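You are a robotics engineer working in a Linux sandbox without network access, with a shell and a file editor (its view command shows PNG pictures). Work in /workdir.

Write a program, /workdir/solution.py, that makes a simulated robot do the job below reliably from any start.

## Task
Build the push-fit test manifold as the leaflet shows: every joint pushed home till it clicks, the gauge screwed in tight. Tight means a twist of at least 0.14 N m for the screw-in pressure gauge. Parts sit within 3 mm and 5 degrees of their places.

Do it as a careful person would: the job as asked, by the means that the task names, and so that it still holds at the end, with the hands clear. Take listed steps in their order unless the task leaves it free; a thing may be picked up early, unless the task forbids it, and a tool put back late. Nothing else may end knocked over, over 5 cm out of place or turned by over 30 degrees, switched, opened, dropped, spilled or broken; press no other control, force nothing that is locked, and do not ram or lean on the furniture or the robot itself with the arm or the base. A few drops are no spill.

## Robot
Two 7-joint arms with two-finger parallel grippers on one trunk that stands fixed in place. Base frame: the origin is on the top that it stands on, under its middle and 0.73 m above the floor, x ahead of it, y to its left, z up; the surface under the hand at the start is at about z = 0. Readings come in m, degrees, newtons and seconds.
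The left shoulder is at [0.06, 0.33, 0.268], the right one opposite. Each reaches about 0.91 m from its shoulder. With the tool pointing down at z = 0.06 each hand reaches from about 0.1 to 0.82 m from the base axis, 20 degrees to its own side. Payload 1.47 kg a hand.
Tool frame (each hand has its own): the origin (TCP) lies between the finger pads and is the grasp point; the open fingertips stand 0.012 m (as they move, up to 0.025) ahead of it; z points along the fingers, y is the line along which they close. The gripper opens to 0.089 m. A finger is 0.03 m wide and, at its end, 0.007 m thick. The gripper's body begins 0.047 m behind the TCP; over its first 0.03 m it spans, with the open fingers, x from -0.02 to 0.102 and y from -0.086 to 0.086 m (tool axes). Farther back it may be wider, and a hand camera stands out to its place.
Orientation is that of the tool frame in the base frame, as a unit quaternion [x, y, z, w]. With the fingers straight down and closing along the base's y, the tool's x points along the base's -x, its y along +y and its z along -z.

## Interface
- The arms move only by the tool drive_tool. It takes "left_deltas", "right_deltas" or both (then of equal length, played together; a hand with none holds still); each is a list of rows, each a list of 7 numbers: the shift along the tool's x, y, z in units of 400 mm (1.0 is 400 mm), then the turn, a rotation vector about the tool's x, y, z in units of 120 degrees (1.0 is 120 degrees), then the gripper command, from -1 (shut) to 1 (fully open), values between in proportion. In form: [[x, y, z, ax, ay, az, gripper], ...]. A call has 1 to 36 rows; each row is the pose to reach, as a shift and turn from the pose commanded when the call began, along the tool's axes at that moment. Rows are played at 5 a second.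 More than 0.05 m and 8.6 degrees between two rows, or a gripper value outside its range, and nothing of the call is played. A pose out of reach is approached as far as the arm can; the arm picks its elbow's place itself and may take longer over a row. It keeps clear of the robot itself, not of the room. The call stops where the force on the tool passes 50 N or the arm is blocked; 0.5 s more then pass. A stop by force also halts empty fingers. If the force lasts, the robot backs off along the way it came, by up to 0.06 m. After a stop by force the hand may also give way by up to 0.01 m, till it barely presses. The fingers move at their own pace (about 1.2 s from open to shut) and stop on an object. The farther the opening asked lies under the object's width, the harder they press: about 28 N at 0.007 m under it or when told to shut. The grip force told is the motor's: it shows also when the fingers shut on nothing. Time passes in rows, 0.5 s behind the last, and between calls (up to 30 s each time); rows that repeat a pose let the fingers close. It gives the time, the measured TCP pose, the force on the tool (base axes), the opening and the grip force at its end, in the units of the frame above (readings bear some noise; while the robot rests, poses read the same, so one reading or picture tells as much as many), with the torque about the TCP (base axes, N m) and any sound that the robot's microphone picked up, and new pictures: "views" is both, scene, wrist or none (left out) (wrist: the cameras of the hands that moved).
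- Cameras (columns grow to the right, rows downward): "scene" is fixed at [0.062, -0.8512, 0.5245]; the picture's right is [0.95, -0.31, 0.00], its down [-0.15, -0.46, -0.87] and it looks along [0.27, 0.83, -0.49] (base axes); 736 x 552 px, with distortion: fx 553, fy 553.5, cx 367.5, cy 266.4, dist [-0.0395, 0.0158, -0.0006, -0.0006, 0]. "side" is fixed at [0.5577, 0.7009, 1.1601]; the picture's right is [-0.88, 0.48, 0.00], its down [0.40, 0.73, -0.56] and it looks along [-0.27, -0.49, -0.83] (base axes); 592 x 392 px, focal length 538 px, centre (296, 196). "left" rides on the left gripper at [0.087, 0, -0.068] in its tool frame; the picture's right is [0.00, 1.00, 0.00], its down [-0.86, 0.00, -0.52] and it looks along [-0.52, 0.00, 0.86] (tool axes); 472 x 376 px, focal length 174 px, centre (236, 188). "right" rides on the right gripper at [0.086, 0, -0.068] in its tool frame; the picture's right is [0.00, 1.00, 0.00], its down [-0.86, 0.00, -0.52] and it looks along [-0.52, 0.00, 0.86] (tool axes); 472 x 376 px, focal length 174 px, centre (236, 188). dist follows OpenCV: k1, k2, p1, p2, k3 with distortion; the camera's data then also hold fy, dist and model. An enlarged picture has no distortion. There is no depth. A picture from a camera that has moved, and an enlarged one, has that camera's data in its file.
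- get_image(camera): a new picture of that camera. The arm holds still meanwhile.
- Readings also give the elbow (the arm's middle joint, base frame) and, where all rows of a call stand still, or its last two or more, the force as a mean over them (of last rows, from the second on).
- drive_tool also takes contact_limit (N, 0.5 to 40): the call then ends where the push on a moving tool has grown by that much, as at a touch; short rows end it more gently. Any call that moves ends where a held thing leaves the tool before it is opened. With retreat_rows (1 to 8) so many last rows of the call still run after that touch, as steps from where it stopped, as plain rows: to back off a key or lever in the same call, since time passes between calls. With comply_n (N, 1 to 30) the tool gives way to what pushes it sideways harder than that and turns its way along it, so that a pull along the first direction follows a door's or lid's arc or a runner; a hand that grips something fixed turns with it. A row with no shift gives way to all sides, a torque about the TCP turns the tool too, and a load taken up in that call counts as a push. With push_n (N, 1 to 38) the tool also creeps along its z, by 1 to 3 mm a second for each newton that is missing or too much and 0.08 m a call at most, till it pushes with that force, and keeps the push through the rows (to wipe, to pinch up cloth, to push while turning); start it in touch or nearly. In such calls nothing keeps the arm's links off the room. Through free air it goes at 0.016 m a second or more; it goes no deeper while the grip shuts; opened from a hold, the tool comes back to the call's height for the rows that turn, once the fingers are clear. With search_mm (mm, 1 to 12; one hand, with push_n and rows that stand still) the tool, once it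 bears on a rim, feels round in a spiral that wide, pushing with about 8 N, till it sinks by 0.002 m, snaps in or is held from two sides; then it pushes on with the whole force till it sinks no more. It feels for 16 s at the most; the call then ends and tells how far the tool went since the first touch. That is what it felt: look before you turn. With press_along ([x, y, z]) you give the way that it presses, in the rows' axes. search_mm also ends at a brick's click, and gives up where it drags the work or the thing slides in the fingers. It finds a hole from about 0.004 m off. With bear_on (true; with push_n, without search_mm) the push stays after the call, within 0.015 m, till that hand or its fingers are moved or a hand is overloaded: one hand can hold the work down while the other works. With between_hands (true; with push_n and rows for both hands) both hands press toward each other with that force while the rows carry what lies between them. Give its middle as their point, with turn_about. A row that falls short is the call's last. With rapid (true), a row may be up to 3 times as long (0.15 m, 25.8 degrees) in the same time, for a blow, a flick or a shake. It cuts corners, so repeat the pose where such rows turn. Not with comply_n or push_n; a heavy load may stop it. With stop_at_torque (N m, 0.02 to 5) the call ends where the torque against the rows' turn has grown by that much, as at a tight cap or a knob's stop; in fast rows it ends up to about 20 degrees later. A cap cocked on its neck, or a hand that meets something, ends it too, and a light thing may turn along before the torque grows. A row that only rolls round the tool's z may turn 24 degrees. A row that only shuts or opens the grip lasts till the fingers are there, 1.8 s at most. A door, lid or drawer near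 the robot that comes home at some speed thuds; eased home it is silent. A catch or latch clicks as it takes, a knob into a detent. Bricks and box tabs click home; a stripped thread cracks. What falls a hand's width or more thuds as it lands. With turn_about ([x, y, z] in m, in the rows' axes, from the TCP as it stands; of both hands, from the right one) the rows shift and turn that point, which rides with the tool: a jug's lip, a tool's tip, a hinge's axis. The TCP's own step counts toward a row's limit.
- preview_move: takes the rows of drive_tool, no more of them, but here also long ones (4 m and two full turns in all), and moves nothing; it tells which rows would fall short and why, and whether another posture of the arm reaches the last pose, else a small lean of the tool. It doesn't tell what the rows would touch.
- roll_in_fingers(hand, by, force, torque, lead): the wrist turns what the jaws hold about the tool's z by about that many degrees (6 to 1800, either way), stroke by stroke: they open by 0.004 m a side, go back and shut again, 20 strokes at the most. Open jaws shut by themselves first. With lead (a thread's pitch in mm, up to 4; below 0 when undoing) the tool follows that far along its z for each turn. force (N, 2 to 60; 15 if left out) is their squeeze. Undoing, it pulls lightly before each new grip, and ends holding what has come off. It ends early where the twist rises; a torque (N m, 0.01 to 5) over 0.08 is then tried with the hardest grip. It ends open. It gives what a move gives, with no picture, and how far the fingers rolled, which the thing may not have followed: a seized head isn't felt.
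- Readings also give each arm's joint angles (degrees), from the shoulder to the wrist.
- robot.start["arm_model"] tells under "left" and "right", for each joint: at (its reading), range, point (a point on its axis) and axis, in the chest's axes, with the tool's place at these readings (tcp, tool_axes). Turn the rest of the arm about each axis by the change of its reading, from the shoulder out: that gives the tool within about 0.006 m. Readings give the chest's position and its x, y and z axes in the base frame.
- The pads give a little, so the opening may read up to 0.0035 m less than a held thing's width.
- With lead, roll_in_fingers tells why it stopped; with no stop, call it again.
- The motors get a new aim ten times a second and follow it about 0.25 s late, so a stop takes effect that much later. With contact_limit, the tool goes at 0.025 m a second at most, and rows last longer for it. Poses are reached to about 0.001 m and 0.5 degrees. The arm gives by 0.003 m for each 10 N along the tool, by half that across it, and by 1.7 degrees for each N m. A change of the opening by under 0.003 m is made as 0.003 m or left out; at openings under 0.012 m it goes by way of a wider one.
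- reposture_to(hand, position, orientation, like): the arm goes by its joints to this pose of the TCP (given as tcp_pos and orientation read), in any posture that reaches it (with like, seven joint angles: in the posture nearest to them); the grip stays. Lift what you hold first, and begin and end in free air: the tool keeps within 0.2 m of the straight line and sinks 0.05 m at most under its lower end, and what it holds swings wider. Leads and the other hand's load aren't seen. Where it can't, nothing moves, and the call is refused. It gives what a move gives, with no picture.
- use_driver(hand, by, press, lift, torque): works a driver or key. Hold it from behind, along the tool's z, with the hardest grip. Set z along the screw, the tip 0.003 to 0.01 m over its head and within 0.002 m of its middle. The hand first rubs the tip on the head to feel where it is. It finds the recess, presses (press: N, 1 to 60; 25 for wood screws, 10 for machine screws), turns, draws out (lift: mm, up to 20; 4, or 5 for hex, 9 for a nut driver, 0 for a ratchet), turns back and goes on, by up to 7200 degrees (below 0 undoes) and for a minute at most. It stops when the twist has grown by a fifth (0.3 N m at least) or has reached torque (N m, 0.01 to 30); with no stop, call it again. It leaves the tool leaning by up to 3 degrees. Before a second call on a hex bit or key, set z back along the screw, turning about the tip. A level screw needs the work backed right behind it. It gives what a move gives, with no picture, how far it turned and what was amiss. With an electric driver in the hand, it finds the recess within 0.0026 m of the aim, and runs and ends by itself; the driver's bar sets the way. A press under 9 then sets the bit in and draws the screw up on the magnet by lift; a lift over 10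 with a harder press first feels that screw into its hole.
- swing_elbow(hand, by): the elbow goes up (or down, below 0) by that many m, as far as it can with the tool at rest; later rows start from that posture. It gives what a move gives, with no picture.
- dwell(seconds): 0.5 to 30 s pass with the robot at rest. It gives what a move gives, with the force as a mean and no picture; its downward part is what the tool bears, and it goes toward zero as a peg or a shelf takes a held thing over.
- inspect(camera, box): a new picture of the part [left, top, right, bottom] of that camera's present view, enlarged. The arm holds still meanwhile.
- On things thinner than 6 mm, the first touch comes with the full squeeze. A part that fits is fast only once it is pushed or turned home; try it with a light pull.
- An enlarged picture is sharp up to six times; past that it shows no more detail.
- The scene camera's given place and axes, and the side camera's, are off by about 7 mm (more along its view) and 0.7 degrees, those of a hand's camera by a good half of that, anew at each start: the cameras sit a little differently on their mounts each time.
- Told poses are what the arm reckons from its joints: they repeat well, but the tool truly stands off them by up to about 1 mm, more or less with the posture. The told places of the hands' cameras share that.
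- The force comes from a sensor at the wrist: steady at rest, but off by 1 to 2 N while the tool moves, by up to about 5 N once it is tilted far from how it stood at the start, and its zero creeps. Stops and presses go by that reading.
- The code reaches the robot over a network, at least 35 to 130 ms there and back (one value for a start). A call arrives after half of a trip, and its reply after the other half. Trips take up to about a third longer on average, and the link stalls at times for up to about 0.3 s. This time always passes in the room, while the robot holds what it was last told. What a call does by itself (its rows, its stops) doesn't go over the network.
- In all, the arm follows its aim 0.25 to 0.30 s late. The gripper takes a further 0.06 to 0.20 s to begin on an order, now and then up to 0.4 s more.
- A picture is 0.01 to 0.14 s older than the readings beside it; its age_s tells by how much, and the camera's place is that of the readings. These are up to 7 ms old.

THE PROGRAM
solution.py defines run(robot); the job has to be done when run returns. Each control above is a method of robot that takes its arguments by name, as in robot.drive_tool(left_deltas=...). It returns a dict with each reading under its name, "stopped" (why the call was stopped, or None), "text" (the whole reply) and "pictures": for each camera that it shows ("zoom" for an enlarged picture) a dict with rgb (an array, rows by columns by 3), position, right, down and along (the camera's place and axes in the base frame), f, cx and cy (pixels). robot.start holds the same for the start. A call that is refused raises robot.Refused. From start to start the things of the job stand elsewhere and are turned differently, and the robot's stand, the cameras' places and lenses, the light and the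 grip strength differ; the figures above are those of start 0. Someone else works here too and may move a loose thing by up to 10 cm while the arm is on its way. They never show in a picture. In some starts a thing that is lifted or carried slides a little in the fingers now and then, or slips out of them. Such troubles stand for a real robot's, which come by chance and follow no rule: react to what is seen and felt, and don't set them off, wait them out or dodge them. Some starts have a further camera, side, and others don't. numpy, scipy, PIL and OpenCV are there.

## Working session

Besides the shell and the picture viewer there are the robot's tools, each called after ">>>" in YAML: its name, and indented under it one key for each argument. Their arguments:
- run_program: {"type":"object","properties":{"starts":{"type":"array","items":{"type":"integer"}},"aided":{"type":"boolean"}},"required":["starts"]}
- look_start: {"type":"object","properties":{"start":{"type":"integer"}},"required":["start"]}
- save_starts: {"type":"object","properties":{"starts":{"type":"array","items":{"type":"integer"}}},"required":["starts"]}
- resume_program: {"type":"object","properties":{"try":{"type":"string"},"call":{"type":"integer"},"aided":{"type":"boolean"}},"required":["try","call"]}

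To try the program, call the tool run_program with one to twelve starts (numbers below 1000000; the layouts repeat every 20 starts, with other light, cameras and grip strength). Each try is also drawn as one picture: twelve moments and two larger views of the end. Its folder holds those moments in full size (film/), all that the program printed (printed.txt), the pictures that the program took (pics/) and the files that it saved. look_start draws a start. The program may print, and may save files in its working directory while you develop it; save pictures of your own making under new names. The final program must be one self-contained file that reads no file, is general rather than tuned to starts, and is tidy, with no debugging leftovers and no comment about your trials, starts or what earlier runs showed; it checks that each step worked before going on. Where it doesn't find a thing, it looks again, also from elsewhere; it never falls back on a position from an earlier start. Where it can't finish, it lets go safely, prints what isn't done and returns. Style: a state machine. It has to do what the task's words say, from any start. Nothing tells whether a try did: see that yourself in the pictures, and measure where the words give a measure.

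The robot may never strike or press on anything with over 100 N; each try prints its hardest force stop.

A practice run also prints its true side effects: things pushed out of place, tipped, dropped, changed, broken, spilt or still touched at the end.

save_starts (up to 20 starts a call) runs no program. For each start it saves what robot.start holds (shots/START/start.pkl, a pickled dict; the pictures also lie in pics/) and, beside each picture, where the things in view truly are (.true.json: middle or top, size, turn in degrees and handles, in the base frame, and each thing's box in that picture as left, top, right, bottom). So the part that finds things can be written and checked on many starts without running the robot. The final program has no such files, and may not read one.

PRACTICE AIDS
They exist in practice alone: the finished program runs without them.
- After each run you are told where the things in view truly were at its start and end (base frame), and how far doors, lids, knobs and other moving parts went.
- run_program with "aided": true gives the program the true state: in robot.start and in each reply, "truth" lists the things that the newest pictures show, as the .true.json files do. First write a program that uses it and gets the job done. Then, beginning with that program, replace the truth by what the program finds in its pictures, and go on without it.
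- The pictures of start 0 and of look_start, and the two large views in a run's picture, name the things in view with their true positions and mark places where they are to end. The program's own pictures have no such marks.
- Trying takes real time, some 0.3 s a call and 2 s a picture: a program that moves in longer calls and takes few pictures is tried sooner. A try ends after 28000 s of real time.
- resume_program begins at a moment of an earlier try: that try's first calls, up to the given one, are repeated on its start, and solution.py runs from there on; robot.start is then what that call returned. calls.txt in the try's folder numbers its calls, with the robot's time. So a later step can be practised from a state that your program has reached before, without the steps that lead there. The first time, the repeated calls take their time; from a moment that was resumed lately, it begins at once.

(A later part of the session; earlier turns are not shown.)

```bash
cd /workdir && cat src/50_bench.py src/60_hand.py
```

```text
# ---------------------------------------------------------------------------
# The bench: where everything is believed to be, and finding it in pictures
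# ---------------------------------------------------------------------------

SEARCH_ORDER = ('red pipe', 'green pipe', 'blue pipe', 'gauge', 'shut-off valve', 'relief valve', 'yellow pipe',
                'gauge fitting', 'stop end')
LIKELY = 0.1        # the least match score that counts as a sighting


def is_pipe(part):
    return part.name.endswith('pipe')


def cue_colour(part):
    return part.name.split()[0] if is_pipe(part) else 'white'


class Bench:
    def __init__(self):
        self.parts, self.fixtures = make_parts(), make_fixtures()
        self.extent = np.array([[-0.1, -0.6], [0.65, 0.6]])     # the table's corners, till it has been seen
        self.surveyed, self.mounted, self.last_seen = False, [], {}

    def known(self, *without):
        bodies = list(self.fixtures.values()) + list(self.parts.values())
        return [body for body in bodies if body.pose is not None and body not in without]

    def solids(self, *without):
        (_, right), (back, left) = self.extent / MM
        wide, tall = (-2000, 2000), (-100, 2000)
        room = [box(wide, wide, (-100, 0)), box((back, 2000), wide, tall), box((-2000, -330), wide, tall),
                box(wide, (left + 50, 2000), tall), box(wide, (-2000, right - 50), tall)]
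        if not self.surveyed:
            room = [box(wide, wide, (-100, 140)), box((380, 2000), (-450, 450), (0, 265)), box((650, 2000), wide, tall)]
        return room + MAST + [solid for body in self.known(*without) for solid in body.placed_solids()]

    def on_table(self, place, border=0.0):
        return bool(((place[:2] > self.extent[0] + border) & (place[:2] < self.extent[1] - border)).all())

    def over(self, name, place, border=0.0):
        """Whether the place lies over the fixture's base, widened by the border."""
        fixture = self.fixtures[name]
        if fixture.pose is None:
            return False
        base = fixture.placed_solids()[0]
        return bool((np.abs(carry(inverse(base.pose), place))[:2] < base.half[:2] + border).all())

    def floor(self, place):
        """The height of what a thing at this place rests on."""
        for name in ('board', 'rack', 'manifold'):
            if self.over(name, place):
                base = self.fixtures[name].solids[0]
                return base.pose[2, 3] + base.half[2]
        return 0.0

    def find_table(self, views):
        places = []
        for view in views:
            coarse = (view.shares()[0][::6, ::6] > 0.8).astype(np.uint8)
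            coarse &= view.tone[::6, ::6, 1] - view.tone[::6, ::6, 0] > 0.6 * (view.lens.table[1] - view.lens.table[0])
            _, labels, stats, _ = cv2.connectedComponentsWithStats(cv2.erode(coarse, np.ones((3, 3), np.uint8)))
            large = 1 + np.flatnonzero(stats[1:, cv2.CC_STAT_AREA] > 0.03 * coarse.sum())
            places += [view.at_height(6.0 * pixel[::-1], 0)[:2] for pixel in np.argwhere(np.isin(labels, large))[::5]]
        self.extent = np.percentile(places, (0.05, 99.95), axis=0) + [[-0.015], [0.015]]

    def find_fixture(self, name, views):
        """Searches the views for the fixture and fits it. Says whether it was found."""
        body, sightings = self.fixtures[name], []
        known = self.known(body)
        for view in views:
            if name == 'leaflet':
                places = [(x, y, 0) for x in (0.38, 0.5, 0.62) for y in (-0.24, -0.12, 0, 0.12, 0.24)]
                headings, window, grain = range(-24, 25, 6), 0.07, 0.005
            else:
                cue, area, height = ('red', 6e-5, 0.05) if name == 'manifold' else ('wood', 3e-3, 0.01)
                places = [place for place in blobs(view, cue, known, area, height) if self.on_table(place)][:5]
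                headings, window, grain = range(0, 180 if name == 'rack' else 360, 5), 0.045, 0.004
            for x, y, _ in places:
                guesses = [shift(x, y) @ turn('z', heading) for heading in headings]
                sightings.append(match(view, body, guesses, known, window, grain)[0] + (view,))
        if not sightings:
            return False
        score, pose, view = max(sightings, key=lambda sighting: sighting[0])
        guesses = [pose @ turn('z', half + heading) for heading in range(-4, 5)
                   for half in ((0, 180) if name == 'board' else (0,))]
        score, pose = match(view, body, guesses, known, 0.015, 0.002)[0]
        if score < LIKELY:
            return False
        body.pose = pose
        fit([(view, body)], [Unknown(body, 'pose', (8, 8, 0), (0, 0, 3), pose)], known, (5, 2.5, 1.2))
        return True

    def stances(self, part, place, fallen):
        """The ways the part may rest with its middle at the place; one that has fallen may rest any way."""
        floor, back = self.floor(place), shift(z=-part.length / 2)
        levered = part.name == 'shut-off valve'
        standing = shift(place[0], place[1], floor + part.length / 2)
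        lying = shift(place[0], place[1], floor + part.radius)
        stands = part.name in ('gauge', 'stop end')
        poses = []
        if stands or fallen:
            poses += [standing @ turn('z', heading) @ turn('x', flip) @ back for flip in ((0, 180) if fallen else (0,))
                      for heading in (range(0, 360, 20) if levered else (0,))]
        if fallen or not stands:
            poses += [lying @ turn('z', heading) @ turn('y', 90) @ turn('z', roll) @ back
                      for heading in range(0, 180 if part.name == 'yellow pipe' else 360, 10)
                      for roll in ((-90, 90, 180) if levered and fallen else (-90, 90) if levered else (0,))]
        return poses

    def staged_stances(self, part, place):
        """The ways to set the part down on purpose."""
        poses = [shift(place[0], place[1])] if part.name in ('gauge', 'stop end', 'gauge fitting') else []
        return poses + [shift(place[0], place[1], part.radius) @ turn('z', heading) @ turn('y', 90)
                        @ shift(z=-part.length / 2) for heading in range(0, 360, 30)]

    def likeness(self, part, view, guesses, window, grain):
        """(score, pose) of the best guess for the part. One that stands in the rack is partly hidden by it."""
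        top = self.floor(guesses[0][:3, 3])
        part.sunk = max(0, top - guesses[0][2, 3]) if abs(guesses[0][2, 2]) > 0.9 else 0
        return match(view, part, guesses, self.known(part), window, grain)[0]

    def sightings(self, part, view, fallen):
        """(score, pose, view) for each place in the view that may show the part."""
        rack, found = self.fixtures['rack'], []
        if is_pipe(part):
            for hole in RACK_HOLES:
                pose = shift(*(rack.pose @ spot(*hole, RACK_FLOOR))[:3, 3])
                if view.shows(pose[:3, 3]):
                    found.append(self.likeness(part, view, [pose], 0.004, 0.0007) + (view,))
            if not fallen and part.name != 'yellow pipe':
                return found
        places = blobs(view, cue_colour(part), self.known(part), 4e-5 if is_pipe(part) else 1.5e-4, 0.02)
        for place in [place for place in places if self.on_table(place)][:8]:
            window = 0.03 if part.length < 0.08 else 0.05
            found.append(self.likeness(part, view, self.stances(part, place, fallen), window, 0.0012) + (view,))
        return found

    def find_part(self, part, views, fallen=False):
        """Searches the views for the loose part and fits it. Says whether it was found."""
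        found = [sighting for view in views for sighting in self.sightings(part, view, fallen)]
        fitted = []
        for score, pose, view in sorted(found, key=lambda sighting: -sighting[0])[:4]:
            if score > LIKELY:
                _, part.pose = self.likeness(part, view, [pose], 0.002, 0.0007)
                support = self.settle(part, view)
                fitted += [(score + support, part.pose, part.sunk)] * (support > 0.5 and score + support > 0.8)
        _, part.pose, part.sunk = max(fitted, key=lambda entry: entry[0], default=(0, None, 0))
        return part.pose is not None

    def confirm(self, part, view):
        """Looks for the part close to where it is believed to be, and fits it anew. Says whether it is there."""
        guesses = [part.pose] + (self.stances(part, part.middle(), True) if part.sunk < 0.01 else [])
        fitted = []
        for bonus, (score, pose) in ((0.05, self.likeness(part, view, guesses[:1], 0.006, 0.0007)),
                                     (0.00, self.likeness(part, view, guesses, 0.014, 0.0009))):
            _, part.pose = self.likeness(part, view, [pose], 0.002, 0.0007)
            support = self.settle(part, view)
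            score = self.likeness(part, view, [part.pose], 0.001, 0.0007)[0]
            fitted += [(score + support + bonus, part.pose, part.sunk)] * (support > 0.4 and score + support > 0.35)
        if fitted:
            _, part.pose, part.sunk = max(fitted, key=lambda entry: entry[0])
        else:
            self.lose(part)
        return bool(fitted)

    def lose(self, part):
        self.last_seen[part.name], part.pose = part.middle(), None

    def loose(self):
        return [self.parts[name] for name in SEARCH_ORDER if name not in self.mounted]

    def missing(self):
        return [part for part in self.loose() if part.pose is None]

    def settle(self, part, view):
        """Fits a resting part to the view. Gives the share of its outline that the picture bears out."""
        middle, axis = part.middle(), part.pose[:3, 2]
        uneven = len({self.floor(part.point(share * part.length)) for share in (0, 0.5, 1)}) > 1 or self.floor(middle) > 0
        if abs(axis[2]) > 0.7:
            unknown = Unknown(part, 'pose', (4, 4, 0.3), (0.2, 0.2, 15), shift(*middle))
        else:
            unknown = Unknown(part, 'pose', (4, 4, 3 if uneven else 0.8), (20, 6 if uneven else 4, 8),
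                              shift(*middle) @ turn('z', bearing(axis)))
        return fit([(view, part)], [unknown], self.known(), (2, 1, 0.5, 0.3))[0]


# ---------------------------------------------------------------------------
# The hands: commands, readings and pictures
# ---------------------------------------------------------------------------

class Link:
    """Passes calls to the robot and keeps the newest readings."""

    def __init__(self, robot):
        self.robot, self.reading, self.clicks = robot, dict(robot.start), 0

    def call(self, control, **arguments):
        try:
            reply = getattr(self.robot, control)(**arguments)
        except self.robot.Refused as refusal:
            raise Setback(f'{control} was refused: {refusal}') from refusal
        self.reading.update(reply)
        heard = [line for line in reply['text'].splitlines() if line.startswith('heard')]
        self.clicks += any('snap' in line or 'click' in line for line in heard)
        return reply


def as_piece(solid, colour, spare=0):
    x, y, z = solid.half / MM + spare
    if solid.round:
        return lathe(colour, (-z, x), (z, x), sides=14, at=solid.pose)
    return block(colour, (-x, x), (-y, y), (-z, z), at=solid.pose)


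def finger_solids(side, opening):
    """A finger's pad, the block behind it and the room that its links take, in the tool frame."""
    half, tip = opening / 2 / MM, fingertip(opening) / MM
    return [box((-15, 15), side * np.array([half, half + 7]), (tip - 39, tip)),
            box((-9, 9), side * np.array([half + 1, half + 14]), (tip - 50, tip - 9)),
            box((-16, 16), side * np.array([half + 2, 90]), (-70, tip - 35))]


class GripUnknown(Unknown):
    def __init__(self, hand, shifts, turns, anchor):
        super().__init__(hand, 'in_tool', shifts, turns, anchor)
        self.tool = hand.pose

    def put(self, amounts):
        super().put(amounts)
        self.owner.load.pose = self.tool @ self.owner.in_tool


class Hand:
    def __init__(self, link, side):
        self.link, self.side, self.other = link, side, None
        self.arm, self.lens = Arm(link.reading, side), Lens()
        picture = link.reading['pictures'][side]
        self.focal, self.centre = picture['f'], np.array([picture['cx'], picture['cy']])
        self.picture_size = np.array(picture['rgb'].shape[1::-1])
        self.aim = self.pose                # the pose last commanded
        self.opening = FULL_OPENING         # the opening last commanded
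        self.rest = None                    # the posture in which it waits, out of the other's way
        self.load = self.in_tool = None     # the held part and its pose in the tool frame

    def read(self, name):
        return np.array(self.link.reading[f'{self.side}_{name}'])

    @property
    def pose(self):
        return frame(self.read('tcp_pos'), Rotation.from_quat(self.read('orientation')).as_matrix())

    @property
    def posture(self):
        return np.radians(self.read('joint angles'))

    @property
    def width(self):
        return float(self.read('width'))

    def is_near(self, pose):
        return (np.linalg.norm((self.pose - pose)[:3, 3]) < 0.03
                and np.linalg.norm(rotation_vector(inverse(self.pose) @ pose)) < 22)

    def spheres(self):
        gripper = gripper_spheres(self.width)
        return gripper if self.load is None else np.vstack([gripper, load_spheres(self.load, self.in_tool)])

    def solids(self, posture=None):
        """This arm as an obstacle for the other: its column and links, and as the last three its fingers."""
        posture = self.posture if posture is None else posture
        centres, radii = self.arm.spheres(posture)
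        bulky = gripper_spheres(self.width)
        bulky = np.vstack([bulky[bulky[:, 3] > 0.02], [(0, y, -0.015 - 0.4 * abs(y), 0.043) for y in (-0.05, 0, 0.05)]])
        centres, radii = np.vstack([centres, place_spheres(self.arm.tcp(posture), bulky)]), np.r_[radii, bulky[:, 3]]
        return self.arm.column + [cylinder(0.9 * radius, -0.8 * radius, 0.8 * radius, shift(*centre))
                                  for centre, radius in zip(centres, radii / MM)]

    def update(self):
        if self.load is not None:
            self.load.pose = self.pose @ self.in_tool

    def play(self, poses, **options):
        """Plays the poses as rows. Says whether they were played to the end."""
        back, grip = inverse(self.aim), float(np.clip(2 * self.opening / FULL_OPENING - 1, -1, 1))
        rows = [[*((back @ pose)[:3, 3] / 0.4).tolist(), *(rotation_vector(back @ pose) / 120).tolist(), grip]
                for pose in poses]
        reply = self.link.call('drive_tool', **{f'{self.side}_deltas': rows}, **options)
        whole = not reply['stopped'] and 'out of reach' not in reply['text']
        self.aim = poses[-1] if whole and 'push_n' not in options else self.pose
        self.update()
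        return whole

    def move(self, goal, stride=0.04, rest=0, **options):
        """Goes straight to the goal, by the stride each row, and rests there for so many rows."""
        start = self.aim
        way, twist = goal[:3, 3] - start[:3, 3], np.radians(rotation_vector(inverse(start) @ goal))
        count = max(1, int(np.ceil(max(np.linalg.norm(way) / stride, np.degrees(np.linalg.norm(twist)) / 8))))
        poses = [shift(*way * share) @ start @ nudge(np.r_[0, 0, 0, twist * share])
                 for share in np.r_[np.arange(1, count + 1) / count, np.ones(rest)]]
        batch = max(1, min(36, int(170 / max(np.degrees(np.linalg.norm(twist)) / count, 1))))
        return all(self.play(poses[first:first + batch], **options) for first in range(0, len(poses), batch))

    def reposture(self, posture, pose):
        reply = self.link.call('reposture_to', hand=self.side, position=pose[:3, 3].tolist(),
                               orientation=Rotation.from_matrix(pose[:3, :3]).as_quat().tolist(),
                               like=np.degrees(posture).tolist())
        self.aim = self.pose if reply['stopped'] else pose
        self.update()
        if reply['stopped']:
            raise Setback(f'the {self.side} arm was stopped on its way: {reply["stopped"]}')

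    def set_opening(self, opening):
        if abs(opening - self.opening) > 0.001:
            self.opening = opening
            self.play([self.aim])

    def take(self, part, aside=0.0):
        """The closing pads have laid the part's axis along them and centred it, or lie flat on its lever."""
        in_tool = inverse(self.pose) @ part.pose
        axis = in_tool[:3, 2]
        if abs(axis[1]) < 0.7:
            held = carry(in_tool, UP * (-in_tool[:3, 3] @ axis))
            swing = nudge(np.r_[0, 0, 0, np.cross(axis, unit(axis * (1, 0, 1)))])
            in_tool = shift(*held * (1, 0, 1)) @ swing @ shift(*-held) @ in_tool
            if aside:
                in_tool = in_tool @ turn('z', bearing(in_tool[1, :2] * np.sign(in_tool[1, 0]))) @ shift(x=-aside)
        self.load, self.in_tool, part.front, part.sunk = part, in_tool, 2, 0
        self.update()

    def grip_unknown(self, shifts, turns):
        """How the load sits in the fingers: it can slide and turn between the pads, but hardly across them."""
        axis = self.in_tool[:3, 2]
        if abs(axis[1]) > 0.7:
            return GripUnknown(self, (shifts, 0.5, shifts), (0.25, turns, 0.25), np.eye(4))
        anchor = turn('y', np.degrees(np.arctan2(axis[0], axis[2])))
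        anchor[:3, 3] = carry(self.in_tool, UP * (-self.in_tool[:3, 3] @ axis))
        return GripUnknown(self, (shifts, 0.5, shifts), (0.25, turns, 10), anchor)

    def forget_load(self):
        if self.load is not None:
            self.load.front = 0
        self.load = self.in_tool = None

    def gripper_seen_from(self, eye):
        """The fingers, before or behind what they hold, and the housing."""
        pose, bodies = self.pose, []
        for side in (-1, 1):
            pieces = map(as_piece, finger_solids(side, self.width), ('black', 'black', 'hidden'))
            before = side * carry(inverse(pose), eye)[1] > self.width / 2
            bodies.append(Body('finger', list(pieces), [], pose=pose, front=3 if before else 1))
        return bodies + [Body('housing', [block('hidden', (-25, 25), (-54, 54), (-64, -42))], [], pose=pose, front=3)]

    def scenery(self):
        """What this hand's camera sees of the robot."""
        solids = MAST + self.solids()[:len(self.arm.column) + 4] + self.other.solids()[:-3]
        robot = Body('robot', [as_piece(solid, 'hidden', 8) for solid in solids], [], pose=np.eye(4))
        eye = (self.pose @ CAMERA_IN_TOOL)[:3, 3]
        own = [replace(body, front=4) if self.load is None else body for body in self.gripper_seen_from(eye)]
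        return [robot] + self.other.gripper_seen_from(eye) + own

    def zoom(self, box):
        return self.link.call('inspect', camera=self.side, box=[int(edge) for edge in box])['pictures']['zoom']

    def look(self, points, border):
        """An enlarged picture that takes in the points and a border (m) round them."""
        local = carry(inverse(self.pose @ CAMERA_IN_TOOL @ self.lens.correction), np.atleast_2d(points))
        depths = np.maximum(local[:, 2:], 0.02)
        pixels, spare = self.centre + self.focal * local[:, :2] / depths, self.focal * border / depths
        low, high = (pixels - spare).min(0), (pixels + spare).max(0)
        size = self.picture_size * np.clip(((high - low) / self.picture_size).max(), 1 / 6, 1)
        corner = np.clip((low + high - size) / 2, 0, self.picture_size - size)
        return View.of(self.zoom(np.r_[corner, corner + size]), self.lens, self.scenery())

    def overview(self, scale=3):
        """The whole picture, with its upper middle pieced together from enlarged ones."""
        picture = self.link.call('get_image', camera=self.side)['pictures'][self.side]
        if not self.lens.white.any():
            ahead = np.array([(x, y, 0) for x in np.arange(0.12, 0.42, 0.004) for y in np.arange(-0.5, 0.5, 0.004)])
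            pixels = View.of(picture, self.lens).project(ahead).astype(int)
            self.lens.balance(picture['rgb'], pixels[((pixels > 0) & (pixels < self.picture_size)).all(1)])
        whole = cv2.resize(picture['rgb'], None, fx=scale, fy=scale, interpolation=cv2.INTER_CUBIC).astype(np.float32)
        tile = self.picture_size // scale
        for column, row in itertools.product((-1, 0), (0, 1)):
            corner = np.array([self.picture_size[0] // 2 + column * tile[0], row * tile[1]])
            sharp = self.zoom(np.r_[corner, corner + tile])
            ratio = scale * picture['f'] / sharp['f']
            offset = (scale * np.array([picture['cx'], picture['cy']]) - 0.5
                      - ratio * (np.array([sharp['cx'], sharp['cy']]) - 0.5))
            patch = cv2.warpAffine(sharp['rgb'].astype(np.float32), np.c_[ratio * np.eye(2), offset], whole.shape[1::-1],
                                   borderMode=cv2.BORDER_REPLICATE)
            area = np.s_[scale * corner[1]:scale * (corner[1] + tile[1]), scale * corner[0]:scale * (corner[0] + tile[0])]
            whole[area] = patch[area] * np.median(whole[area] / np.maximum(patch[area], 1))
        enlarged = {key: scale * picture[key] for key in ('f', 'cx', 'cy')}
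        return View.of({**picture, **enlarged, 'rgb': whole}, self.lens, self.scenery())
```

```bash
cd /workdir && cat src/70_planner.py
```

```text
# ---------------------------------------------------------------------------
# Planning: how to hold a part, with which hand, and from which side to mount it
# ---------------------------------------------------------------------------

LIFT = 0.10         # the way out from a part: up by RISE, then back along the fingers
RISE = 0.035
HOVER = 0.015       # the gap between a held part and its joint while they are lined up
DRAW_BACK = 0.05    # how far the fingers draw back from a mounted part


@dataclass
class Joint:
    """Where a part goes: the middle of the mouth it meets, and how deep the two overlap when home."""
    mouth: np.ndarray
    depth: float
    heading: float      # of the dots' side, which the shut-off valve's lever must face

    def place(self, height, heading=0.0):
        """The pose of an upright part whose end stands so high above the mouth."""
        return shift(*self.mouth + height * UP) @ turn('z', heading)


@dataclass(eq=False)
class Grasp:
    pose: np.ndarray    # the tool in the part's frame, before any roll about the part's axis
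    width: float
    pitch: float        # the tool's pitch when the part stands upright; None if it holds the part's two ends
    cost: float
    aside: float = 0.0  # how far the pads' middle stands off the axis when one pad lies on the lever


@dataclass
class Move:
    """A hand's way to a goal: by its joints to a posture above, and from there straight down."""
    hand: Hand
    goal: np.ndarray
    above: np.ndarray
    posture: np.ndarray
    cost: float
    opening: float = 0.0
    grasp: Grasp = None


def grasps_of(part):
    """Ways to lay the pads on the part. The bite is how far a pad reaches past the part's axis."""
    grasps, steps = [], np.arange(-50, 50, 0.5)
    for (first, last, radius, aside), pitch in itertools.product(part.grips, range(-180, 180, 15)):
        tip, upright = fingertip(2 * radius * MM) / MM, tool_pose((0, 0, 0), 0, pitch)
        axis, side = upright[2, :3], upright[0, :3] * (1 if upright[0, 2] >= 0 else -1)
        farthest = max(np.dot(side, (x, 0, z)) for x in (-15, 15) for z in (tip, tip - 37))
        for bite in sorted({min(15, part.radius / MM - 1.8), min(15, max(5.7, part.radius / MM - 5)), 15, 20}):
            line = side * (farthest - bite) + np.outer(steps, axis)
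            chord = line[(np.abs(line[:, 0]) <= 15) & (line[:, 2] <= tip) & (line[:, 2] >= tip - 37)]
            half = len(chord) / 4
            for height in np.arange(first - 10, last + 14.1, max(2.0, (last - first) / 15)) if half else ():
                low, high = max(height - half, first), min(height + half, last)
                if high - low >= 9:
                    origin = chord.mean(0) - height * axis
                    cost = 0.4 * (1 - min(high - low, 20) / 20) + 0.006 * (low + high) / 2 + 0.015 * abs(bite - 15)
                    cost += 0.003 * abs(height - (low + high) / 2)
                    grasps.append(Grasp(upright @ shift(*-origin * MM), 2 * radius * MM, pitch, cost, aside * MM))
    if part.length < 0.076 and part.name != 'gauge':
        for bite in (part.radius - 0.002, part.radius / 2, 0.002):
            across = shift(z=part.length / 2) @ turn('y', -90) @ turn('z', 90)
            grasps.append(Grasp(across @ shift(z=bite - fingertip(part.length)), part.length, None, 1.0 - 10 * bite))
    return grasps


def downward(tools):
    """Which tool poses suit work on the table: fingers well down, and closing nearly level."""
    return (tools[..., 2, 2] < -0.55) & (np.abs(tools[..., 2, 1]) < 0.38)


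def rolls_of(pose):
    """Rolls about a part's axis; for a lying part, one of them turns its x straight up."""
    first = bearing(pose[2, :2]) if abs(pose[2, 2]) < 0.9 else -bearing(pose[:2, 0]) * np.sign(pose[2, 2])
    return np.array([turn('z', first + roll) for roll in range(0, 360, 15)])


def nearby(solids, place, distance):
    return [solid for solid in solids if gap([solid], place[None], 0.0, distance) < distance]


def lifted(poses, height):
    return shift(z=height) @ poses


def way_out(poses, distance):
    return lifted(poses, min(distance, RISE)) @ shift(z=-max(distance - RISE, 0))


def eye_point(target, azimuth, slant, distance):
    return target + distance * (turn('z', azimuth) @ turn('y', slant))[:3, 2]


def in_sight(solids, eyes, points, beyond, margin):
    """For each eye, whether its line to the point is clear, from so far beyond the point on."""
    lengths = np.linalg.norm(eyes - points, axis=1)
    steps = np.geomspace(beyond + 0.02, lengths + 0.02, 40).T - 0.02
    return gap(solids, np.reshape(points, (-1, 1, 3)) + steps[..., None] * unit(eyes - points)[:, None], margin, 0.005) > 0


class Planner:
    def __init__(self, bench, hands):
        self.bench, self.hands = bench, hands
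        self.grasps = {name: grasps_of(part) for name, part in bench.parts.items()}

    def obstacles(self, hand, *without):
        """The other arm counts where it rests, or, if it holds a part, with room to mount it and draw back."""
        other = hand.other
        if other.load is None:
            return self.bench.solids(*without) + other.solids(other.rest)
        seated = lifted(other.pose, -HOVER - 0.025)
        postures, _ = other.arm.solve(np.array([seated, seated @ shift(z=-DRAW_BACK)]), np.array([other.posture] * 2))
        return self.bench.solids(*without) + [solid for posture in (other.posture, *postures) for solid in other.solids(posture)]

    def reach(self, hand, goals, costs, lift, gripper, load=None, without=(), margin=0.0, draw_back=0.0):
        """The feasible moves to the goals, cheapest first. The load's spheres count only above the goal."""
        if not len(goals):
            return []
        arm, solids = hand.arm, self.obstacles(hand, *without)
        postures, index = arm.postures_for(goals)
        stations = [(goals, gripper)] + [(goals @ shift(z=-draw_back), gripper)] * (draw_back > 0)
        loaded = gripper if load is None else np.vstack([gripper, load])
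        stations += [(way_out(goals, height), loaded) for height in (RISE, (RISE + lift) / 2, lift) if RISE <= height <= lift]
        stations += [(way_out(goals, lift), loaded)] * (0 < lift < RISE)
        strain = np.zeros(len(index))
        for poses, spheres in stations:
            if not len(index):
                return []
            before, (postures, arrived) = postures, arm.solve(poses[index], postures, 4)
            clearance = arm.clearance(postures, solids, spheres)
            keep = arrived & arm.comfortable(postures) & (clearance > margin) & (np.abs(postures - before).max(1) < 0.45)
            strain = np.maximum(strain, arm.strain(postures))[keep]
            postures, index, clearance = postures[keep], index[keep], clearance[keep]
        total = np.asarray(costs)[index] + strain + 15 * np.maximum(0, 0.02 - clearance)
        total += 0.06 * np.abs(postures - hand.posture).max(1)
        return [Move(hand, goals[index[k]], way_out(goals[index[k]], lift), postures[k], total[k], grasp=index[k])
                for k in np.argsort(total)]

    def mounting_tools(self, part, in_part, width, joint, headings):
        """Tool poses with the part home in the joint, and which of them the opened gripper has room for."""
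        tools = np.array([joint.place(-joint.depth, heading) @ in_part for heading in headings])
        gripper = gripper_spheres(min(width + 0.012, FULL_OPENING))
        solids = nearby(self.bench.solids(part), joint.mouth, 0.35)
        clearance = gap(solids, place_spheres(tools, gripper), gripper[:, 3])
        closed = gripper_spheres(width)
        return tools, (clearance > 0.002) & (gap(solids, place_spheres(tools, closed), closed[:, 3]) > 0.002)

    def mountings(self, hand, part, in_part, width, joint):
        """Moves that bring a part, held by the tool pose in_part, over its joint and down into it."""
        headings = joint.heading + np.arange(-180, 180, 15)
        tools, free = self.mounting_tools(part, in_part, width, joint, headings)
        costs = 0.5 * (headings != joint.heading) * (part.name == 'shut-off valve')
        gripper = gripper_spheres(min(width + 0.012, FULL_OPENING))
        return self.reach(hand, tools[free], costs[free], joint.depth + HOVER, gripper,
                          load_spheres(part, inverse(in_part)), (part,), 0.001, DRAW_BACK)

    def clear_grasps(self, part, pose, grasps):
        """For a part at the pose: (cost, grasp, tool pose, opening) of the best grasp for each tool direction."""
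        rolls = rolls_of(pose)
        asides = np.array([grasp.aside for grasp in grasps])[:, None]
        tools = pose @ rolls[None] @ np.array([grasp.pose for grasp in grasps])[:, None]
        tools[..., :3, 3] += asides[..., None] * pose[:3, 0]
        which, roll = np.nonzero(downward(tools) & ((asides == 0) | (np.abs(tools[..., :3, 1] @ pose[:3, 0]) > 0.88)))
        tools, middle = tools[which, roll], carry(pose, [0, 0, part.length / 2])
        widths = np.array([grasp.width for grasp in grasps])[which]
        own = [Solid(pose @ solid.pose, solid.half, solid.round) for solid in part.solids]
        columns = [solid for hand in self.hands for solid in hand.arm.column]
        table, *others = self.bench.solids(part) + columns
        others = nearby(others, middle, 0.3)
        costs, openings = np.full(len(tools), np.inf), np.zeros(len(tools))
        for width in np.unique(widths):
            closed = gripper_spheres(width + 0.002)
            alive = np.flatnonzero(widths == width)
            centres = place_spheres(tools[alive], closed)
            alive = alive[(gap(own, centres, closed[:, 3]) > 0) & (gap([table], centres, closed[:, 3]) > 0.001)]
            centres = place_spheres(tools[alive], closed)
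            alive = alive[gap(others, centres, closed[:, 3]) > 0.0005]
            for spare, penalty in ((0.010, 0.0), (0.006, 0.15), (0.0035, 0.4), (0.002, 0.9)):
                opening = min(width + 2 * spare, FULL_OPENING)
                gripper = gripper_spheres(opening)
                clearance = np.minimum.reduce([gap(others + own, place_spheres(lifted(tools[alive], height), gripper),
                                                   gripper[:, 3]) + 0.1 * height for height in (0, 0.012, 0.03)])
                cost = np.where(clearance > 0.0008, penalty + np.maximum(0, 0.004 - clearance) * 150, np.inf)
                better = cost < costs[alive]
                costs[alive[better]], openings[alive[better]] = cost[better], opening
                alive = alive[costs[alive] > 0.15]
        costs += np.array([grasp.cost for grasp in grasps])[which] + 2.0 * np.abs(tools[:, 2, 1])
        best = {}
        for k in np.argsort(costs)[:np.isfinite(costs).sum()]:
            grasp = grasps[which[k]]
            best.setdefault((grasp.pitch, grasp.aside, roll[k]), (costs[k], grasp, tools[k], openings[k]))
        return list(best.values())

    def picks(self, part, pose, grasps, extra_cost, hands):
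        """Moves that take the part at the pose by one of the grasps, cheapest first."""
        poses = [pose] + [pose @ shift(z=part.length) @ turn('x', 180)] * (part.name == 'yellow pipe')
        choices = [choice for each in poses for choice in self.clear_grasps(part, each, grasps)] if grasps else []
        moves = []
        for hand, opening in itertools.product(hands, {choice[3] for choice in choices}):
            some = [choice for choice in choices if choice[3] == opening]
            costs = [cost + extra_cost(grasp, tool) for cost, grasp, tool, _ in some]
            for move in self.reach(hand, np.array([choice[2] for choice in some]), costs, LIFT,
                                   gripper_spheres(opening), without=(part,)):
                move.opening, move.grasp = opening, some[move.grasp][1]
                move.cost -= 0.35 * hand.is_near(move.above)
                moves.append(move)
        return sorted(moves, key=lambda move: move.cost)

    def direct_pick(self, part, pose, joint, hands):
        """The best way to take the part so that the same hand can mount it, or None."""
        limit = 0 if part.name == 'gauge' else 90
        headings = joint.heading + np.arange(0, 360, 45)
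        grasps = [grasp for grasp in self.grasps[part.name] if grasp.pitch is not None and abs(grasp.pitch) <= limit]
        tools = np.array([[joint.place(-joint.depth, heading) @ grasp.pose for heading in headings] for grasp in grasps])
        solids, roomy = nearby(self.bench.solids(part), joint.mouth, 0.12), np.zeros(len(grasps), bool)
        for width in {grasp.width for grasp in grasps}:
            some, closed = np.array([grasp.width == width for grasp in grasps]), gripper_spheres(width)
            roomy[some] = (gap(solids, place_spheres(tools[some], closed), closed[:, 3]) > 0.004).any(1)
        standing = abs(pose[2, 2]) > 0.7

        def tilt_cost(grasp, _):
            return abs(grasp.pitch) / 40 if standing else min(abs(grasp.pitch + 50) / 120, 0.4)

        best, mountings = None, {}
        for move in self.picks(part, pose, list(itertools.compress(grasps, roomy)), tilt_cost, hands):
            if best is not None and move.cost > best.cost or len(mountings) > 24:
                break
            key = move.hand, move.grasp
            if key not in mountings:
                found = self.mountings(move.hand, part, move.grasp.pose, move.grasp.width, joint)
                mountings[key] = move.hand.arm.strain(found[0].posture) if found else np.inf
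            move.cost += mountings[key]
            if np.isfinite(move.cost) and (best is None or move.cost < best.cost):
                best = move
        return best

    def staging_spots(self, part):
        """Free places on the table, the roomiest first."""
        solids = self.bench.solids(part)[1:] + [solid for hand in self.hands for solid in hand.arm.column]
        places = np.array([(x, y, 0.003) for x in np.arange(0.12, 0.6, 0.02) for y in np.arange(-0.56, 0.57, 0.02)])
        places = places[[self.bench.on_table(place, 0.1) for place in places]]
        room = gap(solids, places[:, None], 0.0, 0.11)
        reach = np.min([np.abs(np.linalg.norm((places - hand.arm.shoulder)[:, :2], axis=1) - 0.4)
                        for hand in self.hands], axis=0)
        spots = []
        for k in np.argsort(0.15 * reach - room):
            if room[k] > 0.05 and all(np.linalg.norm(places[k] - other) > 0.15 for other in spots):
                spots.append(places[k])
        return spots[:5]

    def stagings(self, hand, part, in_part, width, spots):
        """Moves that set a part, held by the tool pose in_part, down at one of the spots."""
        stances = [stance for place in spots for stance in self.bench.staged_stances(part, place)]
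        levered = part.name == 'shut-off valve'
        poses = np.array([stance @ roll for stance in stances for roll in rolls_of(stance)])
        tools = poses @ in_part
        keep = downward(tools) & (np.abs(tools[:, 2, 1]) < 0.13) & ((poses[:, 2, 0] > -0.3) | (not levered))
        gripper = gripper_spheres(min(width + 0.016, FULL_OPENING))
        poses, tools = poses[keep], tools[keep]
        keep = gap(self.bench.solids(part), place_spheres(tools, gripper), gripper[:, 3]) > -0.001
        poses, tools = poses[keep], tools[keep]
        costs = 1 + tools[:, 2, 2] + levered * np.abs(poses[:, 2, 0]) + 0.5 * (poses[:, 2, 2] < 0.7)
        return self.reach(hand, tools, costs, LIFT, gripper, load_spheres(part, inverse(in_part)), (part,), -0.001)

    def useful_staging(self, hand, part, in_part, width, joint):
        """The best way to set the held part down so that some hand can then take and mount it, or None."""
        tried = []
        for move in self.stagings(hand, part, in_part, width, self.staging_spots(part)):
            pose = move.goal @ inverse(in_part)
            if any(np.linalg.norm(pose[:3, 3] - other[:3, 3]) < 0.07 and pose[:3, 2] @ other[:3, 2] > 0.8 for other in tried):
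                continue
            tried.append(pose)
            follow_up = self.direct_pick(part, pose, joint, self.hands)
            if follow_up is not None and follow_up.cost < 1.2 + 0.2 * len(tried):
                return move
            if len(tried) > 14:
                break
        return None

    def staging_pick(self, part, hands):
        """The best way to take a part that has to be set down and taken anew, or None."""
        def usefulness(grasp, tool):
            return 1 + tool[2, 2]

        spots, tried = self.staging_spots(part), set()
        for move in self.picks(part, part.pose, self.grasps[part.name], usefulness, hands):
            if (move.hand, move.grasp) not in tried and len(tried) < 20:
                tried.add((move.hand, move.grasp))
                if self.stagings(move.hand, part, inverse(part.pose) @ move.goal, move.grasp.width, spots):
                    return move
        return None

    def aimings(self, hand, target, eyes, costs):
        """Moves that bring the hand's camera to one of the eyes, facing the target."""
        goals, totals = [], []
        for eye, cost in zip(eyes, costs):
            azimuth, slant = bearing(eye - target), np.degrees(np.arccos(unit(eye - target)[2]))
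            for yaw, pitch, more in ((180, 19 - slant, 0), (180, 38 - slant, 0.15), (0, 15 + slant, 0.15)):
                goals.append(tool_pose(eye, azimuth + yaw, pitch) @ shift(*-CAMERA_IN_TOOL[:3, 3]))
                totals.append(cost + more)
        return self.reach(hand, np.array(goals), totals, 0, hand.spheres(), without=(hand.load,), margin=0.018)

    def viewpoints(self, hand, target, distance, azimuths, slants):
        """Moves that give a clear view of the target; the first azimuths and slants are preferred."""
        eyes = np.array([eye_point(target, azimuth, slant, distance + more)
                         for azimuth in azimuths for slant in slants for more in (0, 0.08)])
        costs = np.array([0.02 * i + 0.1 * j + more
                          for i in range(len(azimuths)) for j in range(len(slants)) for more in (0, 0.4)])
        costs += 2 * ~in_sight(self.obstacles(hand) + hand.arm.column, eyes, target, 0.05, 0.012)
        return self.aimings(hand, target, eyes, costs)

    def side_views(self, holder, host, joint):
        """Moves that let the free hand watch the held part and its joint from across the holder's line of sight."""
        part, watcher = holder.load, holder.other
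        grid = np.array(list(itertools.product(range(0, 360, 12), (80, 68, 56), (0.24, 0.33, 0.44))))
        eyes = np.array([eye_point(joint.mouth, *row) for row in grid])
        across = unit(np.cross(UP, eyes - joint.mouth))
        fingers = [Solid(holder.pose @ solid.pose, solid.half, False)
                   for side in (-1, 1) for solid in finger_solids(side, holder.width)]
        solids = self.bench.solids(part, host)[1:] + holder.solids()[:-3] + watcher.arm.column + fingers
        radius, seen = min(part.radius, 0.012) - 0.002, {}
        for height, side in itertools.product((-HOVER - 0.004, 0.002, 0.012, part.length - 0.003), (-1, 1)):
            points = joint.mouth + (HOVER + height) * UP + side * (radius if height > 0 else 0.007) * across
            seen.setdefault(height, []).append(in_sight(solids, eyes, points, 0.002, 0.0))
        mouth, end, nut, top = (np.mean(sides, 0) for sides in seen.values())
        crosswise = np.abs(across @ np.cross(UP, holder.pose[:3, 1]))
        worth = crosswise * mouth * (0.35 * np.sqrt(end) + 0.35 * np.sqrt(nut) + 0.3 * top)
        costs = 3 * (1 - worth) + 1.5 * grid[:, 2] + 0.008 * (80 - grid[:, 1])
        return self.aimings(watcher, joint.mouth + HOVER * UP, eyes[worth > 0.15], costs[worth > 0.15])
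```

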